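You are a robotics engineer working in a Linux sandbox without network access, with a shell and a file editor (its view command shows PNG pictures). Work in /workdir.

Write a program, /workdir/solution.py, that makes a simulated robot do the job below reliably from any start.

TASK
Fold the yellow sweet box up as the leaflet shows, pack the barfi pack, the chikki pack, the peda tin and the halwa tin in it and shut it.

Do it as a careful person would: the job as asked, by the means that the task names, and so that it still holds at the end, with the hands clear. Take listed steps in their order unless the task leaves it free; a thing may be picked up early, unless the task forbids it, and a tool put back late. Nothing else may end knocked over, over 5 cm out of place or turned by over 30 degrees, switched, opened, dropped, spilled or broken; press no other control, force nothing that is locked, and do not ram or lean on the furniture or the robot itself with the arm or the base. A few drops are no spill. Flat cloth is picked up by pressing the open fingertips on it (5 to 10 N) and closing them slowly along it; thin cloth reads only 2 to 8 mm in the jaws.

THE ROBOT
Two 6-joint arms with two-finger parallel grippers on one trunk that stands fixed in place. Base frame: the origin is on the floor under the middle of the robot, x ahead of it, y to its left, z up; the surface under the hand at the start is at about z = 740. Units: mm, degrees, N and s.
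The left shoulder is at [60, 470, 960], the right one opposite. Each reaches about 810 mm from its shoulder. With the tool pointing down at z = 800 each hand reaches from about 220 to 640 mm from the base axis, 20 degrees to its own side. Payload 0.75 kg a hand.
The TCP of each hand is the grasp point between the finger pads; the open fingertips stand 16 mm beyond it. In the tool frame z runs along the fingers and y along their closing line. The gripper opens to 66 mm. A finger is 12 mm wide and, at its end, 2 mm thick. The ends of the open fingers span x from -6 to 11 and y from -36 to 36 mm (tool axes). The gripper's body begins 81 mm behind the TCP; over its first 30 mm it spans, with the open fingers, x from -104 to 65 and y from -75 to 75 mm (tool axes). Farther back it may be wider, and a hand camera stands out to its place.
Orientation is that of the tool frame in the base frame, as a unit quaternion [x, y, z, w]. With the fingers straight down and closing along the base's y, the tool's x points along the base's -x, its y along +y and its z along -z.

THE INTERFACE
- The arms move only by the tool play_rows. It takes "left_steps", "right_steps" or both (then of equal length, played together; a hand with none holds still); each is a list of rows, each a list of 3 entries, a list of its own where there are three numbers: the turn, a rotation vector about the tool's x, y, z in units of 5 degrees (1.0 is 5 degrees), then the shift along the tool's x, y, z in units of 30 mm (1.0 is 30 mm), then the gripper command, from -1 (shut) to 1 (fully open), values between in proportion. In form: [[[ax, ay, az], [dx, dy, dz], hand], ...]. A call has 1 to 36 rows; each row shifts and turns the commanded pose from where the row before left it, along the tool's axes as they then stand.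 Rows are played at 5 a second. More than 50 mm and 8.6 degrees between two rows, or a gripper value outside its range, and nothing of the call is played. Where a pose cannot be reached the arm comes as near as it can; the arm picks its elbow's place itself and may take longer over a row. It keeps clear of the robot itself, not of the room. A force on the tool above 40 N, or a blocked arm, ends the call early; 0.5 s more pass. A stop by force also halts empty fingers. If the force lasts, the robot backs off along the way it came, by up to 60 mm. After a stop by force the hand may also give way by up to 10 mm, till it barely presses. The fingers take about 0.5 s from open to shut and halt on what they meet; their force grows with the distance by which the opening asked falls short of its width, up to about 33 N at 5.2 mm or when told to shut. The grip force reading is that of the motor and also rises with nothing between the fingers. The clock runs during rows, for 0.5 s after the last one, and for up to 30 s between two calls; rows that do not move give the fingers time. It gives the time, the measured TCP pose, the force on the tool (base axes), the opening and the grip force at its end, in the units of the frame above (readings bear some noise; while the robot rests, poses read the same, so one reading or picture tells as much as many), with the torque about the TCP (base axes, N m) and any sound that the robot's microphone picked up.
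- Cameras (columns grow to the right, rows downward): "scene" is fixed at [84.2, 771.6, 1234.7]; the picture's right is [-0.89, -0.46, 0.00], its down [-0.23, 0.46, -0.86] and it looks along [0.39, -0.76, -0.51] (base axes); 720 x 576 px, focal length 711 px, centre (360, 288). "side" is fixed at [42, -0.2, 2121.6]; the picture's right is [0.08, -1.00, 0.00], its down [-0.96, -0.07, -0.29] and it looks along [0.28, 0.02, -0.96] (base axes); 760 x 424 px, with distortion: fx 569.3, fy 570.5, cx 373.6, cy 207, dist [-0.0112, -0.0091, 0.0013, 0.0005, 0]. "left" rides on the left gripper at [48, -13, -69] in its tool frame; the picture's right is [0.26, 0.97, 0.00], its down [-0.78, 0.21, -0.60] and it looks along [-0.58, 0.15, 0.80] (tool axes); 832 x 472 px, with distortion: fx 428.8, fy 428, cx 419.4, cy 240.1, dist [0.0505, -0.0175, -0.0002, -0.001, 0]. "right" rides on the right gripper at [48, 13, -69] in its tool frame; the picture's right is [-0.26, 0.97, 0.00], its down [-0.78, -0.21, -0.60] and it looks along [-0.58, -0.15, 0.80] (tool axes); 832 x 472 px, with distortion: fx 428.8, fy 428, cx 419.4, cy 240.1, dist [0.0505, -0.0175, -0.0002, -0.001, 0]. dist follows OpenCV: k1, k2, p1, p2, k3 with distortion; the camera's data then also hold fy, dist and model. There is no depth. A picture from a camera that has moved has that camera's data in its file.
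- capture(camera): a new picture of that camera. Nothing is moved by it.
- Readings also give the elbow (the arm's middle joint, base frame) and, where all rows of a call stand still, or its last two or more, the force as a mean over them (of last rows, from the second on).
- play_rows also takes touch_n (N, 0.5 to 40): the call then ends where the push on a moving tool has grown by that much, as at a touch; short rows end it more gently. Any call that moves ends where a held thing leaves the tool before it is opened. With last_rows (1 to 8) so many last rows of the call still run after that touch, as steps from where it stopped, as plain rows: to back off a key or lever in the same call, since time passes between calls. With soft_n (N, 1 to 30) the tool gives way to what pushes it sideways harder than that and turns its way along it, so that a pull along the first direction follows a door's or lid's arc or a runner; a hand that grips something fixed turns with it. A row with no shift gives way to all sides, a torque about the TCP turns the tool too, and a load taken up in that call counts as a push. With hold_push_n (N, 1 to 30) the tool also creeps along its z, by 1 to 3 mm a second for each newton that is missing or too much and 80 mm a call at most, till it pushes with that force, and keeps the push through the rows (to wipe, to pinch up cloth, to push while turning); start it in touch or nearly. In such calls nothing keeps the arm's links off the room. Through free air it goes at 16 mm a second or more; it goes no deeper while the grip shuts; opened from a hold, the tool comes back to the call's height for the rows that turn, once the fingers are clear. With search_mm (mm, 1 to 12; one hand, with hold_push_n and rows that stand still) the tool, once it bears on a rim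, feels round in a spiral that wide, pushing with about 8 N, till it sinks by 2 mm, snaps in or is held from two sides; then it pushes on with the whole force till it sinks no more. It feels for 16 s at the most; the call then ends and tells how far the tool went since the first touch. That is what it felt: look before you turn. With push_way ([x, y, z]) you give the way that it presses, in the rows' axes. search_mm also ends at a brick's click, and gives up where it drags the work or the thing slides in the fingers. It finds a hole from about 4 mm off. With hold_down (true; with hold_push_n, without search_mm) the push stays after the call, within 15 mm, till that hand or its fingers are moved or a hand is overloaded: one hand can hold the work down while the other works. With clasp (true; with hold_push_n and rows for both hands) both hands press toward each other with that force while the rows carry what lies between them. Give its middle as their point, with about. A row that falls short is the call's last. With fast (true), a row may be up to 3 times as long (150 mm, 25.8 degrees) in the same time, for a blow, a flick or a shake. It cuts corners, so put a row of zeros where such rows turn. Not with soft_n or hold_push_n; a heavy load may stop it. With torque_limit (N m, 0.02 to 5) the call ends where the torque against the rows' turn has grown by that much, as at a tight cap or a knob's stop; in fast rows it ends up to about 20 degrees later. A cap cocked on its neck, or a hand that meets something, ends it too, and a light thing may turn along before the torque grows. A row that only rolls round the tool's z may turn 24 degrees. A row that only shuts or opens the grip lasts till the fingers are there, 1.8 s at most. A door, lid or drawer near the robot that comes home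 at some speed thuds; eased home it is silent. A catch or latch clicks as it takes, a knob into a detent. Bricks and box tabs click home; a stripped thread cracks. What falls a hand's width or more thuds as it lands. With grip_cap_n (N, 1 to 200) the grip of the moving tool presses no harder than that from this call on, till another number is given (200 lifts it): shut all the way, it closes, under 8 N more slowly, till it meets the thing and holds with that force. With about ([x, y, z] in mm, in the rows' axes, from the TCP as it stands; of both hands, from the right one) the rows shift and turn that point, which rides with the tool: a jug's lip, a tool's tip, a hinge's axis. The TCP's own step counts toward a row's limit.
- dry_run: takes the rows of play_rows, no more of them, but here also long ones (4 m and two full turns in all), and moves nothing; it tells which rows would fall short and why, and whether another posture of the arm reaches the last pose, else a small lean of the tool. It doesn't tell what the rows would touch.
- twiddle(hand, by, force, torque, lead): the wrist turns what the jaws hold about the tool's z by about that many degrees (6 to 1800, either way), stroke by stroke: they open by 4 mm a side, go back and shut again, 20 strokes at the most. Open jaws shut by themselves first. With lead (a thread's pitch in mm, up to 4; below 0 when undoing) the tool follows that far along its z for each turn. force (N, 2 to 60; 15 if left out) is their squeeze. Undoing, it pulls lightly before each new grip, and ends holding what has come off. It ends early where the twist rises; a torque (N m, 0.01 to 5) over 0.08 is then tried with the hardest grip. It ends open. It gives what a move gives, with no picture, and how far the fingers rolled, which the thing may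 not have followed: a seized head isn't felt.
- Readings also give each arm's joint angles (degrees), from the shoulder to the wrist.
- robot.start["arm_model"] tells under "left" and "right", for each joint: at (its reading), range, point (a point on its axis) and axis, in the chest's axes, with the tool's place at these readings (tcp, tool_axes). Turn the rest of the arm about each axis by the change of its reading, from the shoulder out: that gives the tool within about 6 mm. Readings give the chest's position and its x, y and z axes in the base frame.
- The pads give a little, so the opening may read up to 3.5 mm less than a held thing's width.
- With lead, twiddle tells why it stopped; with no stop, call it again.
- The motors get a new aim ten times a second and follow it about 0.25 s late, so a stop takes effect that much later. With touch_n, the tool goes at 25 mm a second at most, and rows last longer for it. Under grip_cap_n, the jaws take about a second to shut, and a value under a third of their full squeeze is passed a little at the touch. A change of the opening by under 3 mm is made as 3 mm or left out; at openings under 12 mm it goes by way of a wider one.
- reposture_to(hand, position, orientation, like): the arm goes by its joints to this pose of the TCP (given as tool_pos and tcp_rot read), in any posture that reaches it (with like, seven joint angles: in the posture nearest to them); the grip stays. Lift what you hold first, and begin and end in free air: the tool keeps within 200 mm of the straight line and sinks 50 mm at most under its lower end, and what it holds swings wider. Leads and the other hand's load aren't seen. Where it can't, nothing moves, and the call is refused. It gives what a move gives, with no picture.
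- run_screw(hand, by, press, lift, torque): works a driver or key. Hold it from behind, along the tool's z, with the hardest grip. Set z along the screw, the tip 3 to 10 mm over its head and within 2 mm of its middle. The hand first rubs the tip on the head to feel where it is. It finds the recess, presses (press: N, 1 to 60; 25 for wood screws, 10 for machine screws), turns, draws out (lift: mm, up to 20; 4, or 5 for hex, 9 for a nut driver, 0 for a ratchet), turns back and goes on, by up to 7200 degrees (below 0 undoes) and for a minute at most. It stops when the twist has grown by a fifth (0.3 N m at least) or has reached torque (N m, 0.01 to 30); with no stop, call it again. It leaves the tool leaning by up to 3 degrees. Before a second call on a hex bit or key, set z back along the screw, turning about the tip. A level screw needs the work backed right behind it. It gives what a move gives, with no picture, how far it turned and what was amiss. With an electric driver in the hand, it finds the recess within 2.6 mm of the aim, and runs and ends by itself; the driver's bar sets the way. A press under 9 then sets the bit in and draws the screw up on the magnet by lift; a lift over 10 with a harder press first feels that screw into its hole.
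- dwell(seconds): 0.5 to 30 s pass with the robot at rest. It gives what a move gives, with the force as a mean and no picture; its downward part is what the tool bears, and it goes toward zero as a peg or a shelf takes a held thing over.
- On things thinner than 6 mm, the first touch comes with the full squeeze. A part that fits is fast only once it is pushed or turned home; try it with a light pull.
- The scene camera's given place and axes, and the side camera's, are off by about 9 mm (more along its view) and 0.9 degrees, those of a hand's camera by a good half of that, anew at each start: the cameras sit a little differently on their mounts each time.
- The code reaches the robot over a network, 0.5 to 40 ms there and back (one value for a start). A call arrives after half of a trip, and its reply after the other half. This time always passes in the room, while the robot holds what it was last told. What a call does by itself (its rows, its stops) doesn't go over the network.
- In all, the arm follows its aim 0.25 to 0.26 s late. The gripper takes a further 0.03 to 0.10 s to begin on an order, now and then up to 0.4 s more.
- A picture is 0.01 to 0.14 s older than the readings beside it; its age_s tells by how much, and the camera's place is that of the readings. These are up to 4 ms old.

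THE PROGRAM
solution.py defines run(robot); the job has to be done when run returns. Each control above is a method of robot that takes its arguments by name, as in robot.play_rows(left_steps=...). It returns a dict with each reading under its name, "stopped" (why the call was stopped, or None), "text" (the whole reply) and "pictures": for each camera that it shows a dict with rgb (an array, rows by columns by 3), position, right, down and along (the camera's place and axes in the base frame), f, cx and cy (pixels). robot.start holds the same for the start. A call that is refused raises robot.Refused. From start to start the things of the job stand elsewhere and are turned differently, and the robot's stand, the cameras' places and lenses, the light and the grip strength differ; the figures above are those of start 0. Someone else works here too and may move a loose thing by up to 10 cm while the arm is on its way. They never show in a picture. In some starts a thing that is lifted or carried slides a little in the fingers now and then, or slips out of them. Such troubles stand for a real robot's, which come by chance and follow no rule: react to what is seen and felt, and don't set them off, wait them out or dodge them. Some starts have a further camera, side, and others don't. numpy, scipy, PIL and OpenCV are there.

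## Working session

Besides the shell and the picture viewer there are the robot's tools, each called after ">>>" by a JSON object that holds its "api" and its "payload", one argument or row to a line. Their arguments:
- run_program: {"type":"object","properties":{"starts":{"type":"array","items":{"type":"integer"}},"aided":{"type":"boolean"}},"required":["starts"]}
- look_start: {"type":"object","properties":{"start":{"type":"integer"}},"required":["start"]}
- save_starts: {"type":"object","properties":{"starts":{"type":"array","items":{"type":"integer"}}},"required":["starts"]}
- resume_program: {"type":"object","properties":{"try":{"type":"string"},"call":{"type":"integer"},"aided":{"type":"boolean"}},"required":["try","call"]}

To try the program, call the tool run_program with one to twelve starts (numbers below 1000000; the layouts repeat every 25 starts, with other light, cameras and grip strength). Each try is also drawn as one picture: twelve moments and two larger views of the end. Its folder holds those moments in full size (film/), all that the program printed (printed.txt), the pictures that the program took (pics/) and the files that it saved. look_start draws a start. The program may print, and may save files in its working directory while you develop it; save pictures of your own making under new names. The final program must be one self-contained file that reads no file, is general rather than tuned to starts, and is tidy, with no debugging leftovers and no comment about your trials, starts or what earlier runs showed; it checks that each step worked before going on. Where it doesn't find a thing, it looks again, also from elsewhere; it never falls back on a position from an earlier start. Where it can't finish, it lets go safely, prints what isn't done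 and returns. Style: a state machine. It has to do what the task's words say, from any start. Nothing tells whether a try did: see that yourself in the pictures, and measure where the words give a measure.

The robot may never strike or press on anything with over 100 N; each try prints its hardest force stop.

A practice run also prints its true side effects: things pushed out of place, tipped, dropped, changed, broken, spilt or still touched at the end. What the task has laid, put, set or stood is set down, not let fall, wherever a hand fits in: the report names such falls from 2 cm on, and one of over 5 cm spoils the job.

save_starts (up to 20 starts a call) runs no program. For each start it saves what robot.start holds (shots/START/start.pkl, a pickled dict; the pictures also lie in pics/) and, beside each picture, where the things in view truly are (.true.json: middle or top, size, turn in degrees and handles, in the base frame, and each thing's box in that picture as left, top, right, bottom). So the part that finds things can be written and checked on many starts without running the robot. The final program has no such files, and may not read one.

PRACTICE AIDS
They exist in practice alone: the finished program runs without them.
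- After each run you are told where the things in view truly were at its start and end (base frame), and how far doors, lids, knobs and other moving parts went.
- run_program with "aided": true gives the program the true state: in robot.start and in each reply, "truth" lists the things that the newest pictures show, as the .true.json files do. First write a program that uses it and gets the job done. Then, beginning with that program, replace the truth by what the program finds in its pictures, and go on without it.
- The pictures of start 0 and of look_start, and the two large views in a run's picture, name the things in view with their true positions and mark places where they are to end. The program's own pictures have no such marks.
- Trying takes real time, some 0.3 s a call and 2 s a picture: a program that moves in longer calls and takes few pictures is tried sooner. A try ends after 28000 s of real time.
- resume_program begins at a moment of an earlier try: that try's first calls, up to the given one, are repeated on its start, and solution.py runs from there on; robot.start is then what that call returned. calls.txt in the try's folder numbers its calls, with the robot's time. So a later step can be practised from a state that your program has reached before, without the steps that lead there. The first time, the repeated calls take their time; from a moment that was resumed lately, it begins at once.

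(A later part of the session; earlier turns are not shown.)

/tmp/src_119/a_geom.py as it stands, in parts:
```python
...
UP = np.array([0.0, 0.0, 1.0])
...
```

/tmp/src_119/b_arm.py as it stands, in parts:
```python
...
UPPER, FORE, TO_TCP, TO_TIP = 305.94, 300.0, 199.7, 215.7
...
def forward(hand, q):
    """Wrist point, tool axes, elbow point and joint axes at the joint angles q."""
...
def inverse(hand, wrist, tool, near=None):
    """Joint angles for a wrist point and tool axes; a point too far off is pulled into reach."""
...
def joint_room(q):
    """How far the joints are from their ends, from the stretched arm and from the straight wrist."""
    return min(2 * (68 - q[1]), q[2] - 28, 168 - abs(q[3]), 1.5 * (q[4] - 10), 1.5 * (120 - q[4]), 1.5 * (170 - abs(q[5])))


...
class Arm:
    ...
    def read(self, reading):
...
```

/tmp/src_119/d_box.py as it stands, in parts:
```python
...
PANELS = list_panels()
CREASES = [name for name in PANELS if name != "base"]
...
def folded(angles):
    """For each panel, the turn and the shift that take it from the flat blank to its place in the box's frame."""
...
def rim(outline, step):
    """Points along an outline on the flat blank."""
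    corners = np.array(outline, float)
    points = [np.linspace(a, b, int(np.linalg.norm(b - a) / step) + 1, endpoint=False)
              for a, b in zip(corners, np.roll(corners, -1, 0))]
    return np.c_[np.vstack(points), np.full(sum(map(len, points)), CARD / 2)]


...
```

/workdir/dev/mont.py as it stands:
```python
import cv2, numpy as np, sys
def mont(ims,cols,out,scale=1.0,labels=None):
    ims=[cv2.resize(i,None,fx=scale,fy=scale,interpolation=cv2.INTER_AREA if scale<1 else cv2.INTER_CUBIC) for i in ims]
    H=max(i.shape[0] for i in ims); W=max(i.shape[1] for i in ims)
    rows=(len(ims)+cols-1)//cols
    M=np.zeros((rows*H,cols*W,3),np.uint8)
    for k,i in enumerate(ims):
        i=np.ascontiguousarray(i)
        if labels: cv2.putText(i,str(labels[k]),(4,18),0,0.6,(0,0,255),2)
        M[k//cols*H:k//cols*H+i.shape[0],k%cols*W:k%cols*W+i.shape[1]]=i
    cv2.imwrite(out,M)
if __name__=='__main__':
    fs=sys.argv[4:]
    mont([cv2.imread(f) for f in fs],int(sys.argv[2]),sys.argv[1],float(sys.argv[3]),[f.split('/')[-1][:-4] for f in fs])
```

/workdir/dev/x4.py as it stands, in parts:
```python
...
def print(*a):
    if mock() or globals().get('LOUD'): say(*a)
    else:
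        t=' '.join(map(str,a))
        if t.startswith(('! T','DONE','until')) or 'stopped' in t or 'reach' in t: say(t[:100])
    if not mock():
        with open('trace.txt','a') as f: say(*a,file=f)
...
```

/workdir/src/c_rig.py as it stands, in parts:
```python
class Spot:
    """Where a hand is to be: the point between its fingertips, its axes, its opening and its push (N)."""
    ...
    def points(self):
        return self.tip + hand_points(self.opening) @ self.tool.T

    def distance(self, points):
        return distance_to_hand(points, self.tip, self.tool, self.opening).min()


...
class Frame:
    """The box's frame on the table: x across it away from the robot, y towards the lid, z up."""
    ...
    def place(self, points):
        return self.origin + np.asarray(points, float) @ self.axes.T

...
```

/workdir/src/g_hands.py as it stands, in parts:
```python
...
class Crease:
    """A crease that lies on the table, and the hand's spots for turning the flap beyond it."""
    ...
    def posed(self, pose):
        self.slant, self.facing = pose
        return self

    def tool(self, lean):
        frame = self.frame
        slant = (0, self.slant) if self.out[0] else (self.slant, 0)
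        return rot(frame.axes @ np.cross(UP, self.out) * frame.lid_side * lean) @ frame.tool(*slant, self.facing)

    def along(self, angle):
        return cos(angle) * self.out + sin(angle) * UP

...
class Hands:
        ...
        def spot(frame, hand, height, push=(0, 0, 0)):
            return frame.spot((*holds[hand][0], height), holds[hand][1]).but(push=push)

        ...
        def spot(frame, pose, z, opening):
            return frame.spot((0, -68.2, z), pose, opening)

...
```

```bash
cd /workdir; cat src/e_vision.py
```

```text
# ---------------------------------------------------------------- pictures

class View:
    """A picture freed of lens distortion, where it was taken from, and which of its parts are hidden."""

    def __init__(self, picture, position, axes, doubt):
        self.position, self.axes = position, axes
        self.doubt = np.repeat(doubt, 3)        # of its place (mm) and its axes (degrees)
        self.focal = np.array([picture["f"], picture.get("fy", picture["f"])])
        self.centre = np.array([picture["cx"], picture["cy"]])
        lens = np.array([[self.focal[0], 0, self.centre[0]], [0, self.focal[1], self.centre[1]], [0, 0, 1]])
        distortion = np.array(picture.get("dist", np.zeros(5)), float)
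        self.rgb = cv2.GaussianBlur(cv2.undistort(picture["rgb"], lens, distortion).astype(np.float32), (0, 0), 0.8)
        red, green, blue = cv2.split(self.rgb)
        self.chroma = np.minimum(red, 1.25 * green) - blue
        self.yellow = (self.chroma > 0.42 * self.rgb.max(2) + 3).astype(np.uint8)
        inside = cv2.undistort(np.full(red.shape, 255, np.uint8), lens, distortion)
        self.hidden = cv2.dilate((inside < 250).astype(np.uint8), np.ones((5, 5)))

    def pose(self, error):
        return self.position + error[:3], rot(error[3:]) @ self.axes

    def project(self, points, error=np.zeros(6)):
        position, axes = self.pose(error)
        seen = (points - position) @ axes
        return seen[:, :2] / np.maximum(seen[:, 2:], 5.0) * self.focal + self.centre

    def ground(self, pixels, height):
        """Where the rays through these pixels meet the level at that height above the table."""
        rays = np.c_[(pixels - self.centre) / self.focal, np.ones(len(pixels))] @ self.axes.T
        return self.position + rays * ((TABLE + height - self.position[2]) / np.minimum(rays[:, 2], -0.02))[:, None]

    def hide(self, points, margin):
        ahead = points[(points - self.position) @ self.axes[:, 2] > 5]
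        if len(ahead) > 2:
            hull = cv2.convexHull(self.project(ahead).astype(np.int32))
            cv2.fillConvexPoly(self.hidden, hull, 1)
            cv2.polylines(self.hidden, [hull], True, 1, 2 * margin)


def sample(image, pixels, outside):
    x, y = (np.atleast_2d(pixels[..., k]).astype(np.float32) for k in (0, 1))
    return cv2.remap(image, x, y, cv2.INTER_LINEAR, borderValue=outside).reshape(pixels.shape[:-1])


class Rims:
    """Points along the outlines of the base, of its two slots and of the other panels."""

    def __init__(self, step):
        outlines = [panel[3] for panel in PANELS.values()]
        rims = [rim(outline, step) for outline in outlines[:1] + [SLOT, mirrored(SLOT)] + outlines[1:]]
        counts = [len(points) for points in rims]
        self.points = np.vstack(rims)
        self.panel = np.repeat([0, 0] + list(range(len(PANELS))), counts)
        self.loops = np.split(np.arange(len(self.points)), np.cumsum(counts)[:-1])
        self.next = np.concatenate([np.roll(loop, -1) for loop in self.loops])

    def placed(self, frame, angles):
        """The points, and the normals of their panels, in the base frame."""
        turns, shifts = (np.array(part)[self.panel] for part in zip(*folded(angles).values()))
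        return frame.place(np.einsum("nij,nj->ni", turns, self.points) + shifts), turns[:, :, 2] @ frame.axes.T

    def draw(self, pixels, shape):
        mask = np.zeros(shape, np.uint8)
        for k, loop in enumerate(self.loops):
            cv2.fillPoly(mask, [np.round(pixels[loop] * 8).astype(np.int32)], int(k not in (1, 2)), shift=3)
        return mask


COARSE, FINE = Rims(40.0), Rims(4.0)
# The angles to search for each kind of crease: folded further, a panel lies within the outline of the others.
RANGES = {"front": (-3, 93), "top": (-3, 95), "inner": (-3, 135), "back": (-3, 93), "lid": (-3, 95), "flap": (-3, 105),
          "side": (-3, 98), "ear": (-50, 95), "wing": (-3, 103)}


class Fit:
    """Fits the box's place and angles, and the cameras' errors, to the yellow outlines in some views."""

    def __init__(self, views, frame, angles, frame_doubt, angle_doubts):
        self.views, self.lid_side = views, frame.lid_side
        self.prior = np.r_[frame.origin[:2], frame.yaw, [angles.get(name, 0.0) for name in CREASES], np.zeros(6 * len(views))]
        self.doubt = np.concatenate([frame_doubt, [angle_doubts.get(name, 0.01) for name in CREASES]]
                                    + [view.doubt for view in views])
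        self.values = self.prior.copy()
        self.first_view = 3 + len(CREASES)
        self.ranges = np.vstack([[(-np.inf, np.inf)] * 3, [RANGES[name.split()[-1]] for name in CREASES], [(-np.inf, np.inf)] * 6 * len(views)])
        self.small = [((view.yellow[2::4, 2::4] > 0), view.hidden[2::4, 2::4] == 0) for view in views]
        self.information, self.agreement = None, 0.0

    def box(self, values=None):
        values = self.values if values is None else values
        return Frame(*values[:3], self.lid_side), dict(zip(CREASES, values[3:]))

    def pixels(self, rims, values):
        """In each view, the outlines of those faces that the panels turn to it."""
        points, normals = rims.placed(*self.box(values))
        for view, error in zip(self.views, values[self.first_view:].reshape(-1, 6)):
            facing = np.sign(((view.position - points) * normals).sum(1, keepdims=True))
            yield view.project(points + CARD / 2 * facing * normals, error)

    def cost(self, values):
        cost = 3 * np.sum(((values - self.prior) / self.doubt) ** 2)
        for pixels, (yellow, free) in zip(self.pixels(COARSE, values), self.small):
            drawn = COARSE.draw((pixels - 2) / 4, yellow.shape) > 0
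            cost += np.count_nonzero(drawn & free & ~yellow) - np.count_nonzero(drawn & yellow)
        return cost

    def search(self):
        """Bring the areas to overlap, one doubtful value after the other, in ever smaller steps."""
        loose = np.flatnonzero(self.doubt > 3.5)
        best = self.cost(self.values)
        for scale, counts in ((0.5, range(-5, 6)), (0.5, (-1, 1)), (0.25, (-2, -1, 1, 2)), (0.25, (-1, 1)), (0.1, (-2, -1, 1, 2)),
                              (0.1, (-1, 1)), (0.04, (-2, -1, 1, 2))):
            for k in loose:
                start = self.values.copy()
                for count in counts:
                    trial = start.copy()
                    trial[k] += count * scale * self.doubt[k]
                    cost = self.cost(trial) if self.ranges[k, 0] < trial[k] < self.ranges[k, 1] else np.inf
                    if cost < best:
                        best, self.values = cost, trial
        return best

    def edges(self, view, pixels, reach):
        """For the points on the drawn outline: their numbers, their normals, their distances to the outline seen (nan: none),
        and whether the picture bears them out."""
        tangent = pixels[FINE.next] - pixels
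        length = np.linalg.norm(tangent, axis=1)
        normal = tangent[:, ::-1] * (1, -1) / np.maximum(length, 1e-6)[:, None]
        middle = pixels + tangent / 2
        drawn = FINE.draw(pixels, view.hidden.shape).astype(np.float32)
        before, after = (sample(drawn, middle + side * 2.5 * normal, 0.5) for side in (-1, 1))
        normal *= np.sign(before - after)[:, None]
        chosen = np.flatnonzero((np.abs(before - after) > 0.8) & (length > 0.7) & (length < 40)
                                & (sample(view.hidden, middle, 1) == 0))
        if not len(chosen):
            return chosen, normal[chosen], np.zeros(0), np.zeros(0, bool)
        steps = np.arange(-reach - 2, reach + 2.5)
        along = middle[chosen, None] + steps[:, None] * normal[chosen, None]
        chroma, yellow, hidden = sample(view.chroma, along, 0), sample(view.yellow, along, 0), sample(view.hidden, along, 1)
        drop = chroma[:, :-2] - chroma[:, 2:]
        early, peak, late = drop[:, :-2], drop[:, 1:-1], drop[:, 2:]
        found = ((peak >= early) & (peak > late) & (chroma[:, 4:] < 0.55 * chroma[:, :-4] - 3)
                 & (yellow[:, :-4] > 0) & (hidden[:, 4:] == 0))
        offsets = np.where(found, steps[2:-2] + (late - early) / np.maximum(4 * peak - 2 * early - 2 * late, 1e-6), np.inf)
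        nearest = offsets[np.arange(len(chosen)), np.abs(offsets).argmin(1)]
        borne_out = (np.abs(nearest) < 3) | (yellow[:, reach - 3] > yellow[:, reach + 6])
        return chosen, normal[chosen], np.where(np.isfinite(nearest), nearest, np.nan), borne_out

    def refine(self, reaches=(24, 16, 12, 8, 6, 4, 4)):
        """Draw the outlines onto the edges that are seen."""
        free = np.flatnonzero(self.doubt > 0.02)
        for reach in reaches:
            now = list(self.pixels(FINE, self.values))
            moved = [list(self.pixels(FINE, self.values + 0.01 * (np.arange(len(self.values)) == k))) for k in free]
            slopes, offsets, agreeing = [], [], 0
            for index, view in enumerate(self.views):
                chosen, normal, offset, borne_out = self.edges(view, now[index], reach)
                agreeing += np.count_nonzero(borne_out)
                change = np.array([pixels[index] - now[index] for pixels in moved]) / 0.01
                slopes.append(((change[:, chosen] + change[:, FINE.next[chosen]]) / 2 * normal).sum(2).T)
                offsets.append(offset)
            slope, offset = np.vstack(slopes), np.concatenate(offsets)
            self.agreement = agreeing / max(len(offset), 40)
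            slope, offset = slope[np.isfinite(offset)], offset[np.isfinite(offset)]
            step, firmness = np.zeros(len(free)), self.doubt[free] ** -2.0
            for _ in range(4):
                weights = 0.2 / (1 + ((offset - slope @ step) / (reach / 4)) ** 2) * min(1.0, 6 / reach)
                self.information = slope.T @ (slope * weights[:, None])
                step = np.linalg.solve(self.information + np.diag(firmness),
                                       slope.T @ (weights * offset) + firmness * (self.prior - self.values)[free])
            self.values[free] += step
        return self


def find_leaflet(view):
    """Points all over the sloping leaflet, placed by the two large pictures at its foot; none if these are not seen."""
    _, _, stats, centres = cv2.connectedComponentsWithStats(view.yellow)
    marks = [(area, mark) for area, mark in zip(stats[:, 4], view.ground(centres, 43)) if 100 < area < 5000 and LEAFLET < mark[0] < 900]
    pairs = [(min(area, second_area), left, right) for (area, left), (second_area, right) in itertools.permutations(marks, 2)
             if 160 < left[1] - right[1] < 270 and abs(left[0] - right[0]) < 80]
    if not pairs:
        return np.zeros((0, 3))
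    _, left, right = max(pairs, key=lambda pair: pair[0])
    across = left - right
    upwards = cos(60) * np.cross(across, UP) + sin(60) * np.linalg.norm(across) * UP
    return np.array([right + a * across + u * upwards for a in np.linspace(-0.62, 1.57, 20) for u in np.linspace(-0.23, 1.23, 13)])


class Sweet:
    """A pack or a tin: its look, its size, and where it was last seen."""

    def __init__(self, name, hues, saturation, size):
        self.name, self.hues, self.saturation = name, hues, saturation
        length, width, height = self.length, self.width, self.height = size
        self.round = length == width
        self.radius = width / 2 if self.round else np.hypot(length, width) / 2
        self.place, self.yaw, self.held_by, self.viewed, self.packed = None, 0.0, None, False, False
        if self.round:
            ring = np.array([(cos(a), sin(a), 0) for a in range(0, 360, 10)])
            self.corners = np.vstack([ring * (width / 2 - 1), ring * (width / 2 - 2) + height * UP])
        else:
            self.corners = np.array([(x * length / 2, y * width / 2, z * height) for x in (-1, 1) for y in (-1, 1) for z in (0, 1)])

    def points(self, x, y, yaw, floor=0.0):
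        return self.corners @ rot_z(yaw).T + (x, y, TABLE + floor)

    def surface(self):
        if self.place is None:
            return np.zeros((0, 3))
        corners = self.points(*self.place, self.yaw)
        return corners[::3] if self.round else ((corners[:, None] + corners) / 2).reshape(-1, 3)

    def colour(self, view, on_card, purity):
        """The pixels of its colour; on the card, without the dark or thin patches that shade and blur give that hue."""
        hue, saturation, value = cv2.split(cv2.cvtColor(view.rgb, cv2.COLOR_RGB2HSV))
        low, high = self.hues
        mask = ((hue - low) % 360 < high - low) & (saturation > purity) & (saturation * value > 8)
        strong = mask & (saturation > max(self.saturation + 0.11, purity + 0.03))
        if on_card:
            bright = mask & (value > 0.55 * cv2.dilate(cv2.erode(value * strong, np.ones((3, 3))), np.ones((81, 81))))
            mask = cv2.morphologyEx(bright.astype(np.uint8), cv2.MORPH_OPEN, np.ones((3, 3))) > 0
        return mask & (cv2.dilate(cv2.erode(strong.astype(np.uint8), np.ones((2, 2))), np.ones((9, 9))) > 0)

    def finds(self, view, floor=0.0):
        """Where it may be, best first. If nothing fits well, wood of a like hue may lie behind it: only purer colour counts then."""
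        found = []
        for more in (0, 0.14, 0.28):
            found += self.fits(view, self.colour(view, floor > 0, self.saturation + more), floor)
            if floor or min((miss for miss, _ in found), default=np.inf) < 3:
                break
        found.sort(key=lambda find: find[0])
        return [find for k, find in enumerate(found) if all(np.linalg.norm(find[1][:2] - pose[:2]) > 15 for _, pose in found[:k])]

    def fits(self, view, mask, floor):
        """For each patch of the mask: how badly its outline fits there (mm), and the x, y and yaw that fit best."""
        found = []
        ways = np.array([(cos(a), sin(a)) for a in range(0, 360, 10)])
        count, labels = cv2.connectedComponents(cv2.dilate(mask.astype(np.uint8), np.ones((9, 9))))
        for label in range(1, count):
            pixels = np.argwhere(mask & (labels == label))[:, ::-1]
            middle = view.ground((pixels.min(0) + pixels.max(0))[None] / 2, floor + self.height / 2)[0]
            scale = (middle - view.position) @ view.axes[:, 2] / view.focal[0]
            if not (180 < middle[0] < 850 and abs(middle[1]) < 620 and 150 < len(pixels) * scale ** 2 < 6000):
                continue
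            reach = (pixels @ ways.T).max(0) + 0.3
            open_ways = sample(view.hidden, pixels[(pixels @ ways.T).argmax(0)] + 3 * ways, 1) == 0

            def misses(pose):
                miss = ((view.project(self.points(*pose, floor)) @ ways.T).max(0) - reach) * scale
                return np.where(open_ways, miss, np.minimum(miss, 0) + 0.05 * miss)

            best = min((least_squares(misses, (*middle[:2], yaw), loss="soft_l1", max_nfev=15)
                        for yaw in ((0,) if self.round else range(0, 180, 30))), key=lambda solution: solution.cost)
            fill = len(pixels) / cv2.contourArea(cv2.convexHull(view.project(self.points(*best.x, floor)).astype(np.float32)))
            if fill > 0.15:
                found.append((np.sqrt(np.mean(best.fun ** 2)) + 6 * np.mean(~open_ways), best.x))
        return found


def list_sweets():
    return [Sweet("barfi pack", (80, 160), 0.19, (62, 44, 22)), Sweet("chikki pack", (-15, 11), 0.34, (62, 40, 20)),
            Sweet("peda tin", (205, 245), 0.29, (50, 50, 22)), Sweet("halwa tin", (11, 29), 0.44, (50, 50, 22))]
```

```bash
cd /workdir; ls runs | tail -20; for s in 103 104 105; do echo == $s; grep -v '!call' runs/128_start$s/trace.txt | cut -c1-170 | tail -32; ls runs/128_start$s/st*.pkl | tail -8 | xargs -n1 basename | tr '\n' ' '; done
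```

```text
119_start10
120_start10
121_start10
122_start10
123_start10
124_start10
125_start10
126_start10
127_start19
127_start20
127_start21
127_start22
127_start23
127_start24
128_start100
128_start101
128_start102
128_start103
128_start104
128_start105
== 103
465 let_go >> right hand out of reach, approached as far as the arm can: row 1 (row 1: the arm would meet the other arm; sho
466 let_go >> right hand out of reach, approached as far as the arm can: row 1 (row 1: the arm would meet the other arm; sho
467 let_go >> right hand out of reach, approached as far as the arm can: row 1 (row 1: the arm would meet the other arm; sho
468 let_go >> right hand out of reach, approached as far as the arm can: row 1 (row 1: the arm would meet the other arm; sho
469 let_go >> right hand out of reach, approached as far as the arm can: row 1 (row 1: the arm would meet the other arm; sho
470 let_go >> right hand out of reach, approached as far as the arm can: row 1 (row 1: the arm would meet the other arm; sho
471 let_go >> right hand out of reach, approached as far as the arm can: row 1 (row 1: the arm would meet the other arm; sho
472 let_go >> right hand out of reach, approached as far as the arm can: row 1 (row 1: the arm would meet the other arm; sho
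473 let_go >> right hand out of reach, approached as far as the arm can: row 1 (row 1: the arm would meet the other arm; sho
474 let_go >> right hand out of reach, approached as far as the arm can: row 1 (row 1: the arm would meet the other arm; sho
475 let_go >> right hand out of reach, approached as far as the arm can: row 1 (row 1: the arm would meet the other arm; sho
476 let_go >> right hand out of reach, approached as far as the arm can: row 1 (row 1: the arm would meet the other arm; sho
477 let_go >> right hand out of reach, approached as far as the arm can: row 1 (row 1: the arm would meet the other arm; sho
478 let_go >> right hand out of reach, approached as far as the arm can: row 1 (row 1: the arm would meet the other arm; sho
479 let_go >> right hand out of reach, approached as far as the arm can: row 1 (row 1: the arm would meet the other arm; sho
480 let_go >> right hand out of reach, approached as far as the arm can: row 1 (row 1: the arm would meet the other arm; sho
481 let_go >> right hand out of reach, approached as far as the arm can: row 1 (row 1: the arm would meet the other arm; sho
482 let_go >> right hand out of reach, approached as far as the arm can: row 1 (row 1: the arm would meet the other arm; sho
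483 let_go >> right hand out of reach, approached as far as the arm can: row 1 (row 1: the arm would meet the other arm; sho
484 let_go >> right hand out of reach, approached as far as the arm can: row 1 (row 1: the arm would meet the other arm; sho
485 let_go >> right hand out of reach, approached as far as the arm can: row 1 (row 1: the arm would meet the other arm; sho
486 let_go >> right hand out of reach, approached as far as the arm can: row 1 (row 1: the arm would meet the other arm; sho
487 let_go >> right hand out of reach, approached as far as the arm can: row 1 (row 1: the arm would meet the other arm; sho
488 let_go >> right hand out of reach, approached as far as the arm can: row 1 (row 1: the arm would meet the other arm; sho
489 let_go >> right hand out of reach, approached as far as the arm can: row 1 (row 1: the arm would meet the other arm; sho
490 let_go >> right hand out of reach, approached as far as the arm can: row 1 (row 1: the arm would meet the other arm; sho
491 let_go >> right hand out of reach, approached as far as the arm can: row 1 (row 1: the arm would meet the other arm; sho
492 let_go >> right hand out of reach, approached as far as the arm can: row 1 (row 1: the arm would meet the other arm; sho
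493 let_go >> right hand out of reach, approached as far as the arm can: row 1 (row 1: the arm would meet the other arm; sho
494 let_go >> right hand out of reach, approached as far as the arm can: row 1 (row 1: the arm would meet the other arm; sho
! TROUBLE could not move the arms freely
495 let_go >> right hand out of reach, approached as far as the arm can: row 1 (row 1: the arm would meet the other arm; sho
st320.pkl st334.pkl st348.pkl st362.pkl st376.pkl st415.pkl st434.pkl st444.pkl == 104
462 let_go >> right hand out of reach, approached as far as the arm can: row 1 (row 1: the arm would meet the other arm; sho
463 let_go >> right hand out of reach, approached as far as the arm can: row 1 (row 1: the arm would meet the other arm; sho
464 let_go >> right hand out of reach, approached as far as the arm can: row 1 (row 1: the arm would meet the other arm; sho
465 let_go >> right hand out of reach, approached as far as the arm can: row 1 (row 1: the arm would meet the other arm; sho
466 let_go >> right hand out of reach, approached as far as the arm can: row 1 (row 1: the arm would meet the other arm; sho
467 let_go >> right hand out of reach, approached as far as the arm can: row 1 (row 1: the arm would meet the other arm; sho
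468 let_go >> right hand out of reach, approached as far as the arm can: row 1 (row 1: the arm would meet the other arm; sho
469 let_go >> right hand out of reach, approached as far as the arm can: row 1 (row 1: the arm would meet the other arm; sho
470 let_go >> right hand out of reach, approached as far as the arm can: row 1 (row 1: the arm would meet the other arm; sho
471 let_go >> right hand out of reach, approached as far as the arm can: row 1 (row 1: the arm would meet the other arm; sho
472 let_go >> right hand out of reach, approached as far as the arm can: row 1 (row 1: the arm would meet the other arm; sho
473 let_go >> right hand out of reach, approached as far as the arm can: row 1 (row 1: the arm would meet the other arm; sho
474 let_go >> right hand out of reach, approached as far as the arm can: row 1 (row 1: the arm would meet the other arm; sho
475 let_go >> right hand out of reach, approached as far as the arm can: row 1 (row 1: the arm would meet the other arm; sho
476 let_go >> right hand out of reach, approached as far as the arm can: row 1 (row 1: the arm would meet the other arm; sho
477 let_go >> right hand out of reach, approached as far as the arm can: row 1 (row 1: the arm would meet the other arm; sho
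478 let_go >> right hand out of reach, approached as far as the arm can: row 1 (row 1: the arm would meet the other arm; sho
479 let_go >> right hand out of reach, approached as far as the arm can: row 1 (row 1: the arm would meet the other arm; sho
480 let_go >> right hand out of reach, approached as far as the arm can: row 1 (row 1: the arm would meet the other arm; sho
481 let_go >> right hand out of reach, approached as far as the arm can: row 1 (row 1: the arm would meet the other arm; sho
482 let_go >> right hand out of reach, approached as far as the arm can: row 1 (row 1: the arm would meet the other arm; sho
483 let_go >> right hand out of reach, approached as far as the arm can: row 1 (row 1: the arm would meet the other arm; sho
484 let_go >> right hand out of reach, approached as far as the arm can: row 1 (row 1: the arm would meet the other arm; sho
485 let_go >> right hand out of reach, approached as far as the arm can: row 1 (row 1: the arm would meet the other arm; sho
486 let_go >> right hand out of reach, approached as far as the arm can: row 1 (row 1: the arm would meet the other arm; sho
487 let_go >> right hand out of reach, approached as far as the arm can: row 1 (row 1: the arm would meet the other arm; sho
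488 let_go >> right hand out of reach, approached as far as the arm can: row 1 (row 1: the arm would meet the other arm; sho
489 let_go >> right hand out of reach, approached as far as the arm can: row 1 (row 1: the arm would meet the other arm; sho
490 let_go >> right hand out of reach, approached as far as the arm can: row 1 (row 1: the arm would meet the other arm; sho
491 let_go >> right hand out of reach, approached as far as the arm can: row 1 (row 1: the arm would meet the other arm; sho
! TROUBLE could not move the arms freely
492 let_go >> right hand out of reach, approached as far as the arm can: row 1 (row 1: the arm would meet the other arm; sho
st318.pkl st332.pkl st346.pkl st360.pkl st374.pkl st413.pkl st432.pkl st442.pkl == 105
400 look 0.98 [400 -63 3] e0.8,0.8,0.5 fl=27(27)
439 look 0.99 [402 -63 5] e-0.0,1.3,0.4 fl=62(61) fw=77(76) nw=93(94)
449 look 0.99 [399 -61 1] e0.3,1.1,-0.1 to=90(78) in=90(101)
468 look 0.99 [399 -62 1] e0.8,1.5,-0.2 fw=94(93)
468 == raise_lid t=1150
478 look 0.98 [372 15 0] e1.2,1.3,0.3 nbe=81(86)
487 raise_lid >> left hand out of reach, approached as far as the arm can: row 4 (row 4: the arm would meet the other arm; shor
488 let_go >> left hand out of reach, approached as far as the arm can: row 1 (row 1: the arm would meet the other arm; shor | right hand out of reach, approached as far 
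489 let_go >> left hand out of reach, approached as far as the arm can: row 3 (row 3: the arm would meet the other arm; shor
492 part >> stopped in row 4 (left hand): the force on the tool passed its limit at 42 N (the readings are from after the 
500 look 0.98 [362 -4 -1] e0.5,0.5,0.2 ba=29(31) li=2(-1) fbe=78(88) nbe=78(86)
500 == pack t=1229
503 peer barfi [ 332. -399.] 0.5:[ 331. -399.   71.] e [ 0.4 -0.3] 0 z 11.0 t 0
508 above barfi 1.9:[-2.4  1.9] -0
521 look 0.98 [362 -3 -1] e1.4,0.6,0.4
524 peer barfi [396. -20.] 1.8:[398. -19.  -1.] e [0.4 0.6] 0 z 14.0 t 0
528 peer chikk [ 495. -308.] 0.6:[ 495. -308.  118.] e [ 0.7 -0.7] 0 z 10.0 t 0
533 above chikk 2.5:[0.2 3.8] -0
545 look 0.98 [362 -3 -1] e1.0,0.7,0.4
548 peer chikk [326. -20.] 1.4:[329. -19. 179.] e [0.7 1.7] -1 z 13.0 t 0
551 peer peda  [519. 355.] 0.5:[520. 355.   3.] e [ 0.1 -0.4]  z 11.0 t 0
557 above peda  2.2:[-1.4  4.7] -83
570 look 0.98 [362 -3 -1] e0.7,0.6,0.4
574 peer peda  [392.  33.] 1.4:[392.  26.  43.] e [ 1.  -1.3]  z 14.0 t 0
579 peer halwa [426. 342.] 1.2:[425. 342.   1.] e [-0.5 -0.5]  z 11.0 t 0
584 above halwa 1.2:[-0.1  0.5] 21
597 look 0.98 [362 -3 -1] e1.4,1.0,0.3 fbe=83(88)
601 peer halwa [332.  34.] 0.8:[330.  33.  23.] 6.8:[421.  37. 163.] e [ 0.3 -1.4]  z 14.0 t 0
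601 == shut t=1465
614 look 0.99 [370 13 1] e0.0,0.6,-0.3 to=90(74) in=90(105) fbe=78(88)
640 look 0.99 [373 6 0] e0.9,0.1,0.1 ba=89(88) li=91(92) fl=90(87) fs=92(89) fbe=86(89) ns=92(89) nbe=86(89)
DONE 641 t=1568 {'bring the box to its place of work': 7, 'prise up the inner': 2, 'prise up the far side': 2, 'prise up the near wing': 2, 'prise up the far wing': 2, 'f
st545.pkl st548.pkl st570.pkl st574.pkl st597.pkl st601.pkl st614.pkl st640.pkl 
```

```bash
cd /workdir; cat /tmp/t6.py; cat dev/lib.py; cat dev/scan2.py; cat dev/mock.py
```

```text
exec(open('/workdir/dev/lib.py').read())
fr=Frame(400,0,0,1)
A={n:90. for n in CREASES if n.endswith(('side','ear')) or n in('front','top','inner')}
P=folded(A)
def pts(names): return fr.place(np.vstack([rim(PANELS[n][3],2.0)@P[n][0].T+P[n][1] for n in names]))
ears=pts(['near back ear','far back ear']); wall=pts(['front','top','inner'])
for x,y,leans in ((0,100,(40,34,28)),(0,40,(40,34,28)),(0,140,(28,22,34)),(25,-15,(28,22)),(25,0,(28,22)),(25,5,(28,22)),(0,20,(40,34,28)),(0,30,(40,34,28)),(0,115,(40,34,28)),(0,125,(40,34,28)),(0,135,(40,34,28))):
    print(x,y,[(l,[round(fr.spot((x,y,2),(0,-l,f)).distance(b)-1.5) for b in (ears,wall)]) for l in leans for f in (90,)], 'facing270',[round(fr.spot((x,y,2),(0,-leans[0],270)).distance(b)-1.5) for b in (ears,wall)])
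print('back hand')
A={n:90. for n in CREASES if n.endswith(('side','ear'))}; P=folded(A); ears=pts(['near back ear','far back ear'])
for y in (50,40,30,20): print(y,[(l,[round(fr.spot((0,y,2),(0,l,f)).distance(ears)-1.5) for f in (270,90)]) for l in (34,28,22)])
import sys,glob,json,pickle,time; sys.path.insert(0,'/workdir/dev')
from mont import mont
exec(''.join(open(f).read() for f in sorted(glob.glob('/workdir/src/*.py'))))
np.set_printoptions(precision=2,suppress=True,linewidth=200)
def truth(st):
    T={}
    for f in glob.glob(f'/workdir/shots/{st}/pics/*.true.json'):
        for t in json.load(open(f))['things']: T[t['name'].replace('yellow sweet box','').strip() or 'box']=t
    return T
def tframe(T):
    b=T['box']; yaw=b['yaw']; s=1 if abs(yaw)<90 else -1
    return Frame(b['centre'][0],b['centre'][1],yaw if s>0 else wrap(yaw+180),s)
def start(st): return pickle.load(open(f'/workdir/shots/{st}/start.pkl','rb'))
def overlay(fit,k,scale=1):
    v=fit.views[k]; im=v.rgb[...,::-1].copy(); im[v.hidden>0]*=(1.6,.7,.7); im=cv2.resize(im.clip(0,255).astype('u1'),None,fx=scale,fy=scale,interpolation=cv2.INTER_CUBIC)
    px=list(fit.pixels(FINE,fit.values))[k]; S=lambda p:np.round(((p+.5)*scale-.5)*8).astype('i4')
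    ch,n,o,bo=fit.edges(v,px,4)
    for loop in FINE.loops:
        for p in px[loop]:
            if np.abs(p).max()<2000: cv2.circle(im,tuple(map(int,S(p))),2,(255,255,255),-1,shift=3)
    for c,oo,b in zip(ch,o,bo):
        p=(px[c]+px[FINE.next[c]])/2; cv2.circle(im,tuple(map(int,S(p))),9,(0,255,0) if abs(oo)<1 else (255,200,0) if b else (0,0,255),-1,shift=3)
    return im
def unraw(raw):
    p,pos,axes,doubt,hid=raw; p=dict(p,rgb=cv2.imdecode(p['rgb'],1)); v=View(p,pos,axes,doubt); v.hidden=np.unpackbits(hid)[:v.hidden.size].reshape(v.hidden.shape); return v
"""scan2.py phase "[(x,y,yaw),..]": least margins per step"""
import sys,os,traceback; sys.path.insert(0,'/workdir/dev'); from mock import *
os.chdir('/tmp'); G={}; exec(open('/workdir/solution.py').read().split("\nRESUME=")[0],G); G['MOCK']=True
globals().update({k:v for k,v in G.items() if k not in('__name__','mock')})
W={}
def pl(s,steps,free=False,**o):
    mg=d=xm=zm=1e9
    for i in range(max(len(p) for p in steps.values())):
        T={}
        for h,a in s.arms.items():
            q,op,_=steps[h][min(i,len(steps[h])-1)] if h in steps else (a.aim,a.opening,0)
            T[h]=Spot(*a.tip(q),op); mg=min(mg,joint_room(q))
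        if i%2==0:
          for h,g in (HANDS,HANDS[::-1]):
            X=T[h].points(); d=min(d,T[g].distance(X)); xm=min(xm,X[:,0].min()-172); zm=min(zm,X[48:,2].min()-748)
    n=(['-']+[f.name for f in traceback.extract_stack() if f.name in('prise','hold','fold','brace','fold_ear','roll','seat','raise_lid','shut','look','slide','drag')])[-1]
    if n=='prise': n+=str(len([k for k in G['JOB'].tries if k.startswith('prise')]))+traceback.extract_stack()[-2].name[:2]
    for k,v in (('j',mg),('h',d-5),('x',xm),('z',zm)): W[n+'.'+k]=min(W.get(n+'.'+k,1e9),v)
    G['_play'](s,steps,False,**o)
    for h in steps: s.arms[h].q=s.arms[h].aim.copy(); s.arms[h].width=max(9,s.arms[h].opening)
    s.clicks=2
Rig.play=pl
ph=sys.argv[1]
for x,y,yaw in eval(sys.argv[2]):
    W.clear(); job=G['JOB']=Mocked(Proxy(Mock(4,G))); job.eyes.take=lambda *a:None; job.settled=lambda st:True
    job.hands=Hands(job.rig,Frame(x,y,yaw,1)); job.stand_aside(HANDS)
    A=job.hands.angles
    if ph!='walls': A.update({n:90. for n in CREASES if n.endswith(('side','ear')) or n in('front','top','inner')})
    if ph=='pack': A.update({'near wing':95,'far wing':95,'flap':60}); job.pack=job.shut
    job.state,end={'walls':(job.fold_sides,'fold_wings'),'lid':(job.fold_wings,'raise_lid'),'pack':(job.raise_lid,None)}[ph]
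    while job.state and job.state.__name__!=end: job.state=job.state()
    print(x,y,yaw,' '.join('%s%.0f'%(k,v) for k,v in W.items() if v<3))
"""Offline stand-in that only follows rows; used to check reach and clearance before a real try."""
import sys, pickle, json, glob, numpy as np, os
from scipy.spatial.transform import Rotation as Rot
class Mock:
    class Refused(Exception): pass
    def __init__(s,st,G):
        s.G=G; s.start=pickle.load(open(f'/workdir/shots/{st}/start.pkl','rb')); T={}
        for f in glob.glob(f'/workdir/shots/{st}/pics/*.true.json'):
            for t in json.load(open(f))['things']: T[t['name']]=t
        s.start['truth']=list(T.values()); s.r=dict(s.start)
        s.cmd={h:(np.array(s.r[h+'_tool_pos']),Rot.from_quat(s.r[h+'_tcp_rot']).as_matrix()) for h in('left','right')}
    def play_rows(s,left_steps=None,right_steps=None,**kw):
        s.r=dict(s.r,text='',truth=[],stopped=None)
        for h,rows in (('left',left_steps),('right',right_steps)):
            p,R=s.cmd[h]
            for a,d,g in rows or []:
                if np.linalg.norm(a)*5>8.6 and not (np.linalg.norm(a[:2])<1e-3) or np.linalg.norm(d)*30>50: print('ROW TOO LONG',h,a,d)
                p=p+R@np.array(d)*30; R=R@Rot.from_rotvec(np.radians(a)*5).as_matrix(); s.r[h+'_width']=33*(g+1)
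            s.cmd[h]=p,R; q=s.G['inverse'](h,p-199.7*R[:,2],R)
            s.r[h+'_tool_pos']=p; s.r[h+'_tcp_rot']=Rot.from_matrix(R).as_quat(); s.r[h+'_joint angles']=np.insert(q,2,0)
        return s.r
    def reposture_to(s,**k): return s.r
    def dwell(s,seconds): return s.r
    def capture(s,camera): return {'truth':[],'pictures':{}}
if __name__=='__main__':
    os.chdir('/tmp'); G={}; exec(open('/workdir/solution.py').read(),G); G['MOCK']=True; G['run'](Mock(int(sys.argv[1]),G))
```

```bash
cd /workdir; grep -n -A22 '== raise_lid' runs/128_start103/trace.txt | cut -c1-260; grep -A22 '== raise_lid' runs/128_start104/trace.txt | cut -c1-260; sed -n '452,460p' runs/128_start103/calls.txt | cut -c1-300; grep -A1 -E '^(45[0-9]|46[0-2]) ' runs/128_start103/log.txt | cut -c1-140
```

```text
35:434 == raise_lid t=1113
36-444 look 0.98 [371 15 0] e-1.1,3.8,0.2
37-453 raise_lid >> left hand out of reach, approached as far as the arm can: row 4 (row 4: the arm would meet the other arm; shor
38-  !call 454 hands 17 table 53 margin -14 x 226 leaflet 184 recover let_go let_go
39-454 let_go >> left hand out of reach, approached as far as the arm can: row 1 (row 1: the arm would meet the other arm; shor | right hand out of reach, approached as far as the arm can: row 1 (row 1: the arm would meet the other arm; sho
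40-  !call 455 hands 17 table 53 margin -14 x 227 leaflet 184 recover let_go let_go
41-455 let_go >> left hand out of reach, approached as far as the arm can: row 11 (row 11: joint 5 at its end (1 is at the shou
42-  !call 456 hands -5 table 85 margin -9 x 228 leaflet 205 recover let_go let_go
43-  !call 457 hands -23 table 153 margin -11 x 228 leaflet 238 look part rise
44-457 rise >> right hand out of reach, approached as far as the arm can: row 5 (row 5: the arm would meet the other arm; sho
45-  !call 458 hands -26 table 188 margin -8 x 226 leaflet 251 recover let_go let_go
46-458 let_go >> right hand out of reach, approached as far as the arm can: row 1 (row 1: the arm would meet the other arm; sho
47-  !call 459 hands -26 table 188 margin -8 x 226 leaflet 251 recover let_go let_go
48-459 let_go >> right hand out of reach, approached as far as the arm can: row 1 (row 1: the arm would meet the other arm; sho
49-  !call 460 hands -26 table 189 margin -8 x 226 leaflet 251 recover let_go let_go
50-460 let_go >> right hand out of reach, approached as far as the arm can: row 1 (row 1: the arm would meet the other arm; sho
51-  !call 461 hands -25 table 190 margin -8 x 225 leaflet 252 recover let_go let_go
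52-461 let_go >> right hand out of reach, approached as far as the arm can: row 1 (row 1: the arm would meet the other arm; sho
53-  !call 462 hands -26 table 190 margin -8 x 225 leaflet 252 recover let_go let_go
54-462 let_go >> right hand out of reach, approached as far as the arm can: row 1 (row 1: the arm would meet the other arm; sho
55-  !call 463 hands -26 table 190 margin -8 x 225 leaflet 252 recover let_go let_go
56-463 let_go >> right hand out of reach, approached as far as the arm can: row 1 (row 1: the arm would meet the other arm; sho
57-  !call 464 hands -26 table 190 margin -8 x 225 leaflet 252 recover let_go let_go
432 == raise_lid t=1111
442 look 0.99 [370 12 1] e-1.8,-3.8,-0.4 to=90(78) in=90(102) fbe=90(86) nbe=85(89)
451 raise_lid >> left hand out of reach, approached as far as the arm can: row 4 (row 4: the arm would meet the other arm; shor
  !call 452 hands 24 table 52 margin -12 x 223 leaflet 216 recover let_go let_go
452 let_go >> stopped in row 1 (left hand): the arm was blocked (arm near the other arm); the commanded pose is now the meas
  !call 453 hands 24 table 53 margin -12 x 223 leaflet 217 recover let_go let_go
453 let_go >> left hand out of reach, approached as far as the arm can: row 11 (row 11: joint 5 at its end (1 is at the shou
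  !call 454 hands -17 table 116 margin -8 x 225 leaflet 243 recover let_go let_go
  !call 455 hands -18 table 183 margin -8 x 225 leaflet 275 look part rise
455 rise >> right hand out of reach, approached as far as the arm can: row 3 (row 3: the arm would meet the other arm; sho
  !call 456 hands -17 table 183 margin -8 x 222 leaflet 276 recover let_go let_go
456 let_go >> right hand out of reach, approached as far as the arm can: row 1 (row 1: the arm would meet the other arm; sho
  !call 457 hands -18 table 183 margin -8 x 222 leaflet 276 recover let_go let_go
457 let_go >> right hand out of reach, approached as far as the arm can: row 1 (row 1: the arm would meet the other arm; sho
  !call 458 hands -17 table 183 margin -8 x 222 leaflet 276 recover let_go let_go
458 let_go >> right hand out of reach, approached as far as the arm can: row 1 (row 1: the arm would meet the other arm; sho
  !call 459 hands -17 table 184 margin -8 x 222 leaflet 276 recover let_go let_go
459 let_go >> right hand out of reach, approached as far as the arm can: row 1 (row 1: the arm would meet the other arm; sho
  !call 460 hands -17 table 184 margin -8 x 222 leaflet 276 recover let_go let_go
460 let_go >> right hand out of reach, approached as far as the arm can: row 1 (row 1: the arm would meet the other arm; sho
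  !call 461 hands -17 table 185 margin -8 x 222 leaflet 276 recover let_go let_go
461 let_go >> right hand out of reach, approached as far as the arm can: row 1 (row 1: the arm would meet the other arm; sho
  !call 462 hands -17 table 185 margin -8 x 222 leaflet 276 recover let_go let_go
452 1167.3 s dwell
453 1169.0 s play_rows
454 1169.8 s play_rows
455 1172.8 s play_rows
456 1175.4 s play_rows
457 1176.9 s play_rows
458 1177.7 s play_rows
459 1178.5 s play_rows
460 1179.3 s play_rows
450 play raise_lid.raise_lid l F[-5  5  5] w2 g12 r F[ 2  3 22] w0 g18
      l e[ 2.  -1.6 -0.5]
451 play raise_lid.raise_lid l F[-8 16 -2] w2 g12 r F[ 2  2 23] w0 g18
      l e[ 1.1 -1.6 -0.1]
452 dwel raise_lid.raise_lid.wait l F[-7 12 -1] w2 g12 r F[ 2  1 23] w0 g17
453 play raise_lid.raise_lid l F[  8 -17  -2] w40 g0 r F[ 2  1 22] w0 g17
      l e[   2.6 -131.7  -52.3]
454 play recover.let_go.let_go l F[  8 -16  -2] w40 g0 r F[ 4  5 23] w0 g18
      l e[ -0.3  14.4 -64.5] r e[  0.   10.9 -67.5]
455 play recover.let_go.let_go l F[-7 15 -1] w66 g0 r F[ 7  9 -5] w0 g18
      l e[ 0.1  4.4 -0.5] r e[-16.8 -17.3 -46.2]
456 play recover.let_go.let_go l F[-6 12 -1] w66 g0 r F[ 0  0 -4] w0 g18
      r e[ 1.5 -2.3  4.8]
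457 play look.part.rise l F[ 1 -2 15] w66 g0 r F[  9  13 -27] w0 g18
      l e[ 0.2 -3.6 10.8] r e[ -3.4  -7.1 -61.9]
458 play recover.let_go.let_go l F[ 1 -2 16] w66 g0 r F[ 10  13 -27] w0 g18
      r e[ -2.4   7.  -68.9]
459 play recover.let_go.let_go l F[-3  8 13] w66 g0 r F[ 11  14 -27] w0 g18
      r e[ -2.6   7.4 -68.3]
460 play recover.let_go.let_go l F[-4  7 13] w66 g0 r F[ 10  13 -28] w0 g18
      r e[ -2.8   7.1 -67.9]
461 play recover.let_go.let_go l F[-3  7 14] w66 g0 r F[ 11  13 -29] w0 g18
      r e[ -2.1   7.4 -68.3]
462 play recover.let_go.let_go l F[-3  7 14] w66 g0 r F[ 11  14 -28] w0 g18
      r e[ -2.6   7.3 -68.8]
```

```bash
cd /workdir; cat > /tmp/t7.py <<'E'
exec(open('/workdir/dev/lib.py').read())
fr=Frame(370,15,0,1)
A={n:90. for n in CREASES if n.endswith(('side','ear')) or n in('front','top','inner')}
P=folded(A)
def pts(names): return fr.place(np.vstack([rim(PANELS[n][3],2.0)@P[n][0].T+P[n][1] for n in names]))
side=pts(['far side']); wall=pts(['front','top','inner'])
crease=Crease(fr,(-77.1,185),(-1,0),42.5); wing=95
def bspot(pose,back,opening):
    turn,shift=folded({"back":back,"lid":0})["lid"]
    return Spot(fr.place(turn@(crease.point+1.5*UP+17*crease.along(wing))+shift),fr.axes@turn@fr.axes.T@crease.posed(pose).tool(90-wing),opening)
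def links(hand,s):
    q=inverse(hand,s.tip-TO_TIP*s.tool[:,2],s.tool); w,t,e,_=forward(hand,q)
    return np.vstack([np.linspace(e,w,30),np.linspace(w,w+90*t[:,2],10)]),q
for pose in ((48,90),(48,270)):
    b=bspot(pose,85,40); Lb,q=links('left',b); print(pose,q,joint_room(q))
    for x,y,l,lx in ((25,-15,28,0),(25,3,26,0),(42,0,26,0),(45,-3,26,0),(45,0,28,0),(40,0,28,4),(30,0,28,8),(25,0,28,12),(42,-6,22,0)):
        out=[]
        for f in (90,270):
            h=fr.spot((x,y,2),(lx,-l,f)); Lf,q=links('right',h)
            out.append('f%d room %.0f wall %.0f side %.0f hands %.0f links %.0f link-hand %.0f %.0f'%(f,joint_room(q),h.distance(wall)-1.5,h.distance(side)-1.5,min(h.distance(b.points()),b.distance(h.points())),cdist(Lf,Lb).min(),h.distance(Lb),b.distance(Lf)))
        print(x,y,l,lx,' | '.join(out))
E
python3 /tmp/t7.py
```

```text
(48, 90) [ 64.58  55.08  45.37 -12.97 114.34 -22.24] 8.489168205903269
25 -15 28 0 f90 room 38 wall -11 side 21 hands 24 links 118 link-hand 83 57 | f270 room 38 wall -11 side 21 hands -9 links 118 link-hand 72 57
25 3 26 0 f90 room 35 wall 9 side 18 hands 23 links 101 link-hand 69 51 | f270 room 35 wall -6 side 20 hands 0 links 101 link-hand 69 51
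42 0 26 0 f90 room 32 wall 6 side 9 hands 28 links 111 link-hand 85 65 | f270 room 32 wall -4 side 9 hands 8 links 111 link-hand 85 65
45 -3 26 0 f90 room 32 wall 3 side 6 hands 31 links 114 link-hand 88 68 | f270 room 32 wall -3 side 6 hands 11 links 114 link-hand 88 68
45 0 28 0 f90 room 32 wall 3 side 6 hands 33 links 117 link-hand 91 67 | f270 room 32 wall -6 side 6 hands 11 links 117 link-hand 91 67
40 0 28 4 f90 room 30 wall 3 side 7 hands 29 links 122 link-hand 101 74 | f270 room 30 wall -7 side 7 hands 17 links 122 link-hand 99 74
30 0 28 8 f90 room 28 wall 3 side 9 hands 25 links 125 link-hand 100 76 | f270 room 28 wall -9 side 12 hands 18 links 125 link-hand 96 76
25 0 28 12 f90 room 25 wall 3 side 5 hands 23 links 130 link-hand 99 81 | f270 room 25 wall -11 side 8 hands 23 links 130 link-hand 95 81
42 -6 22 0 f90 room 31 wall 4 side 10 hands 21 links 104 link-hand 80 60 | f270 room 31 wall 1 side 10 hands 8 links 104 link-hand 80 60
(48, 270) [ 64.58  55.08  45.37 -12.97 114.34 157.76] 8.489168205903269
25 -15 28 0 f90 room 38 wall -11 side 21 hands 25 links 118 link-hand 83 76 | f270 room 38 wall -11 side 21 hands -9 links 118 link-hand 72 76
25 3 26 0 f90 room 35 wall 9 side 18 hands 13 links 101 link-hand 69 60 | f270 room 35 wall -6 side 20 hands 2 links 101 link-hand 69 60
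42 0 26 0 f90 room 32 wall 6 side 9 hands 14 links 111 link-hand 85 67 | f270 room 32 wall -4 side 9 hands 8 links 111 link-hand 85 67
45 -3 26 0 f90 room 32 wall 3 side 6 hands 17 links 114 link-hand 88 69 | f270 room 32 wall -3 side 6 hands 11 links 114 link-hand 88 69
45 0 28 0 f90 room 32 wall 3 side 6 hands 18 links 117 link-hand 91 73 | f270 room 32 wall -6 side 6 hands 11 links 117 link-hand 91 73
40 0 28 4 f90 room 30 wall 3 side 7 hands 18 links 122 link-hand 101 76 | f270 room 30 wall -7 side 7 hands 15 links 122 link-hand 99 76
30 0 28 8 f90 room 28 wall 3 side 9 hands 16 links 125 link-hand 100 79 | f270 room 28 wall -9 side 12 hands 13 links 125 link-hand 96 79
25 0 28 12 f90 room 25 wall 3 side 5 hands 18 links 130 link-hand 99 83 | f270 room 25 wall -11 side 8 hands 16 links 130 link-hand 95 83
42 -6 22 0 f90 room 31 wall 4 side 10 hands 13 links 104 link-hand 80 60 | f270 room 31 wall 1 side 10 hands 8 links 104 link-hand 80 60
```

```bash
cd /workdir; cat > /tmp/t8.py <<'E'
import sys,glob,pickle,re
for d in sorted(sum((glob.glob('/workdir/runs/'+p) for p in sys.argv[1:]),[])):
    out=[];last=None
    log=open(d+'/log.txt').read()
    for f in sorted(glob.glob(d+'/look*.pkl')):
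        L=pickle.load(open(f,'rb')); T=L['T']
        if 'wall top' in T and T['front wall']['now']>80:
            v=(T['front wall']['now'],T['wall top']['now'],T['inner wall']['now'])
            if last is None or abs(v[1]-last[1])>1.2:
                n=int(f[-7:-4]); m=re.findall(r'^(\d+) play (\S+)',log,re.M); prev=[w for k,w in m if int(k)<n-3 and 'look' not in w][-1].split('.')[-1]
                out.append('%d %s %.0f/%.0f/%.0f'%(n,prev,*v)); last=v
    print(d[-12:],' | '.join(out))
E
python3 /tmp/t8.py '11[0-8]_*' '127_*' '128_*' 2>&1 | cut -c1-220; cat dev/e51.py
```

```text
s/110_start3 
s/111_start3 
/112_start17 
s/113_start3 
s/114_start3 
s/115_start3 
s/116_start3 
s/117_start3 341 seat 89/92/87
/118_start10 330 seat 89/92/87 | 340 slide 89/90/89 | 354 prise 90/94/85 | 445 slide 89/92/87 | 632 slide 89/91/88
/118_start14 328 seat 90/79/100 | 338 slide 90/77/102 | 356 let_go 90/84/95 | 370 prise 89/91/88 | 384 prise 90/95/85 | 474 slide 90/93/86
/118_start15 295 seat 89/85/94 | 305 slide 90/84/96 | 319 prise 89/89/91 | 361 prise 89/92/88 | 566 release 89/90/89
/118_start16 408 seat 90/92/87 | 418 slide 89/91/88 | 432 prise 90/95/85 | 542 slide 89/92/87
/118_start18 301 seat 90/93/86 | 311 slide 89/91/88 | 325 prise 90/95/85 | 416 slide 89/93/87 | 430 raise_lid 90/94/85
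s/118_start9 303 seat 89/89/90 | 313 slide 89/87/92 | 327 prise 89/92/88 | 341 prise 90/93/86 | 355 prise 90/95/85 | 369 prise 90/94/86 | 437 slide 89/92/88
/127_start19 305 seat 90/93/87 | 315 slide 89/91/88 | 329 prise 90/95/85 | 476 slide 90/92/87 | 505 slide 89/90/89 | 519 raise_lid 90/79/100 | 648 shut 90/80/99
/127_start20 307 seat 89/87/93 | 317 slide 90/85/94 | 331 prise 90/93/86 | 345 prise 90/94/85 | 455 slide 90/93/86
/127_start21 283 seat 89/90/89 | 293 slide 89/88/91 | 307 prise 90/95/85 | 412 slide 89/92/87
/127_start22 273 seat 90/81/98 | 283 slide 90/79/100 | 297 prise 90/82/97 | 327 prise 89/90/89 | 390 slide 89/88/91
/127_start23 328 seat 90/78/101 | 338 slide 90/76/103 | 352 prise 89/92/87 | 366 prise 90/93/86 | 380 prise 90/95/85 | 394 prise 90/94/85 | 462 slide 89/92/88 | 476 raise_lid 90/93/86
/127_start24 293 seat 89/91/88 | 303 slide 89/89/90 | 317 prise 90/95/85 | 328 let_go 90/94/86 | 370 prise 90/95/84 | 432 slide 90/93/86 | 446 raise_lid 90/76/102 | 572 shut 90/84/96
128_start100 
128_start101 311 seat 90/92/87 | 321 slide 89/91/89 | 454 slide 89/88/91
128_start102 278 seat 89/92/87 | 288 slide 89/91/89 | 440 slide 89/88/91
128_start103 296 seat 89/92/88 | 306 slide 89/90/89 | 444 slide 89/87/92
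128_start104 308 seat 90/81/98 | 318 slide 90/79/100 | 442 slide 90/78/102
128_start105 320 seat 90/82/97 | 330 slide 90/80/99 | 449 slide 90/78/101 | 478 slide 90/76/103 | 614 slide 90/74/105
def prepare(job):
    rig=job.rig; H=job.hands; wait=rig.wait
    def rep():
        if H.angles['near side']>0 and any(f.name=='seat' for f in traceback.extract_stack()):
            ar=rig.arms[H.front]; R=rig.robot; tr(job,'front','top','inner',cams=(H.front,'scene')); f,to,i=[R.T[truth_name(n,1)]['now'] for n in ('front','top','inner')]
            print(R.n,'w%.1f'%(ar.width),rig.arms[H.back].force.round(),H.frame.local(rig.actual(H.back).tip)[1:],rig.clicks,f,to,i,'tab %.2f'%(-71.6-51*cos(f)-6.8*cos(f+to)-50.4*cos(f+to+i)))
    rig.wait=lambda s:(wait(s),rep())
```

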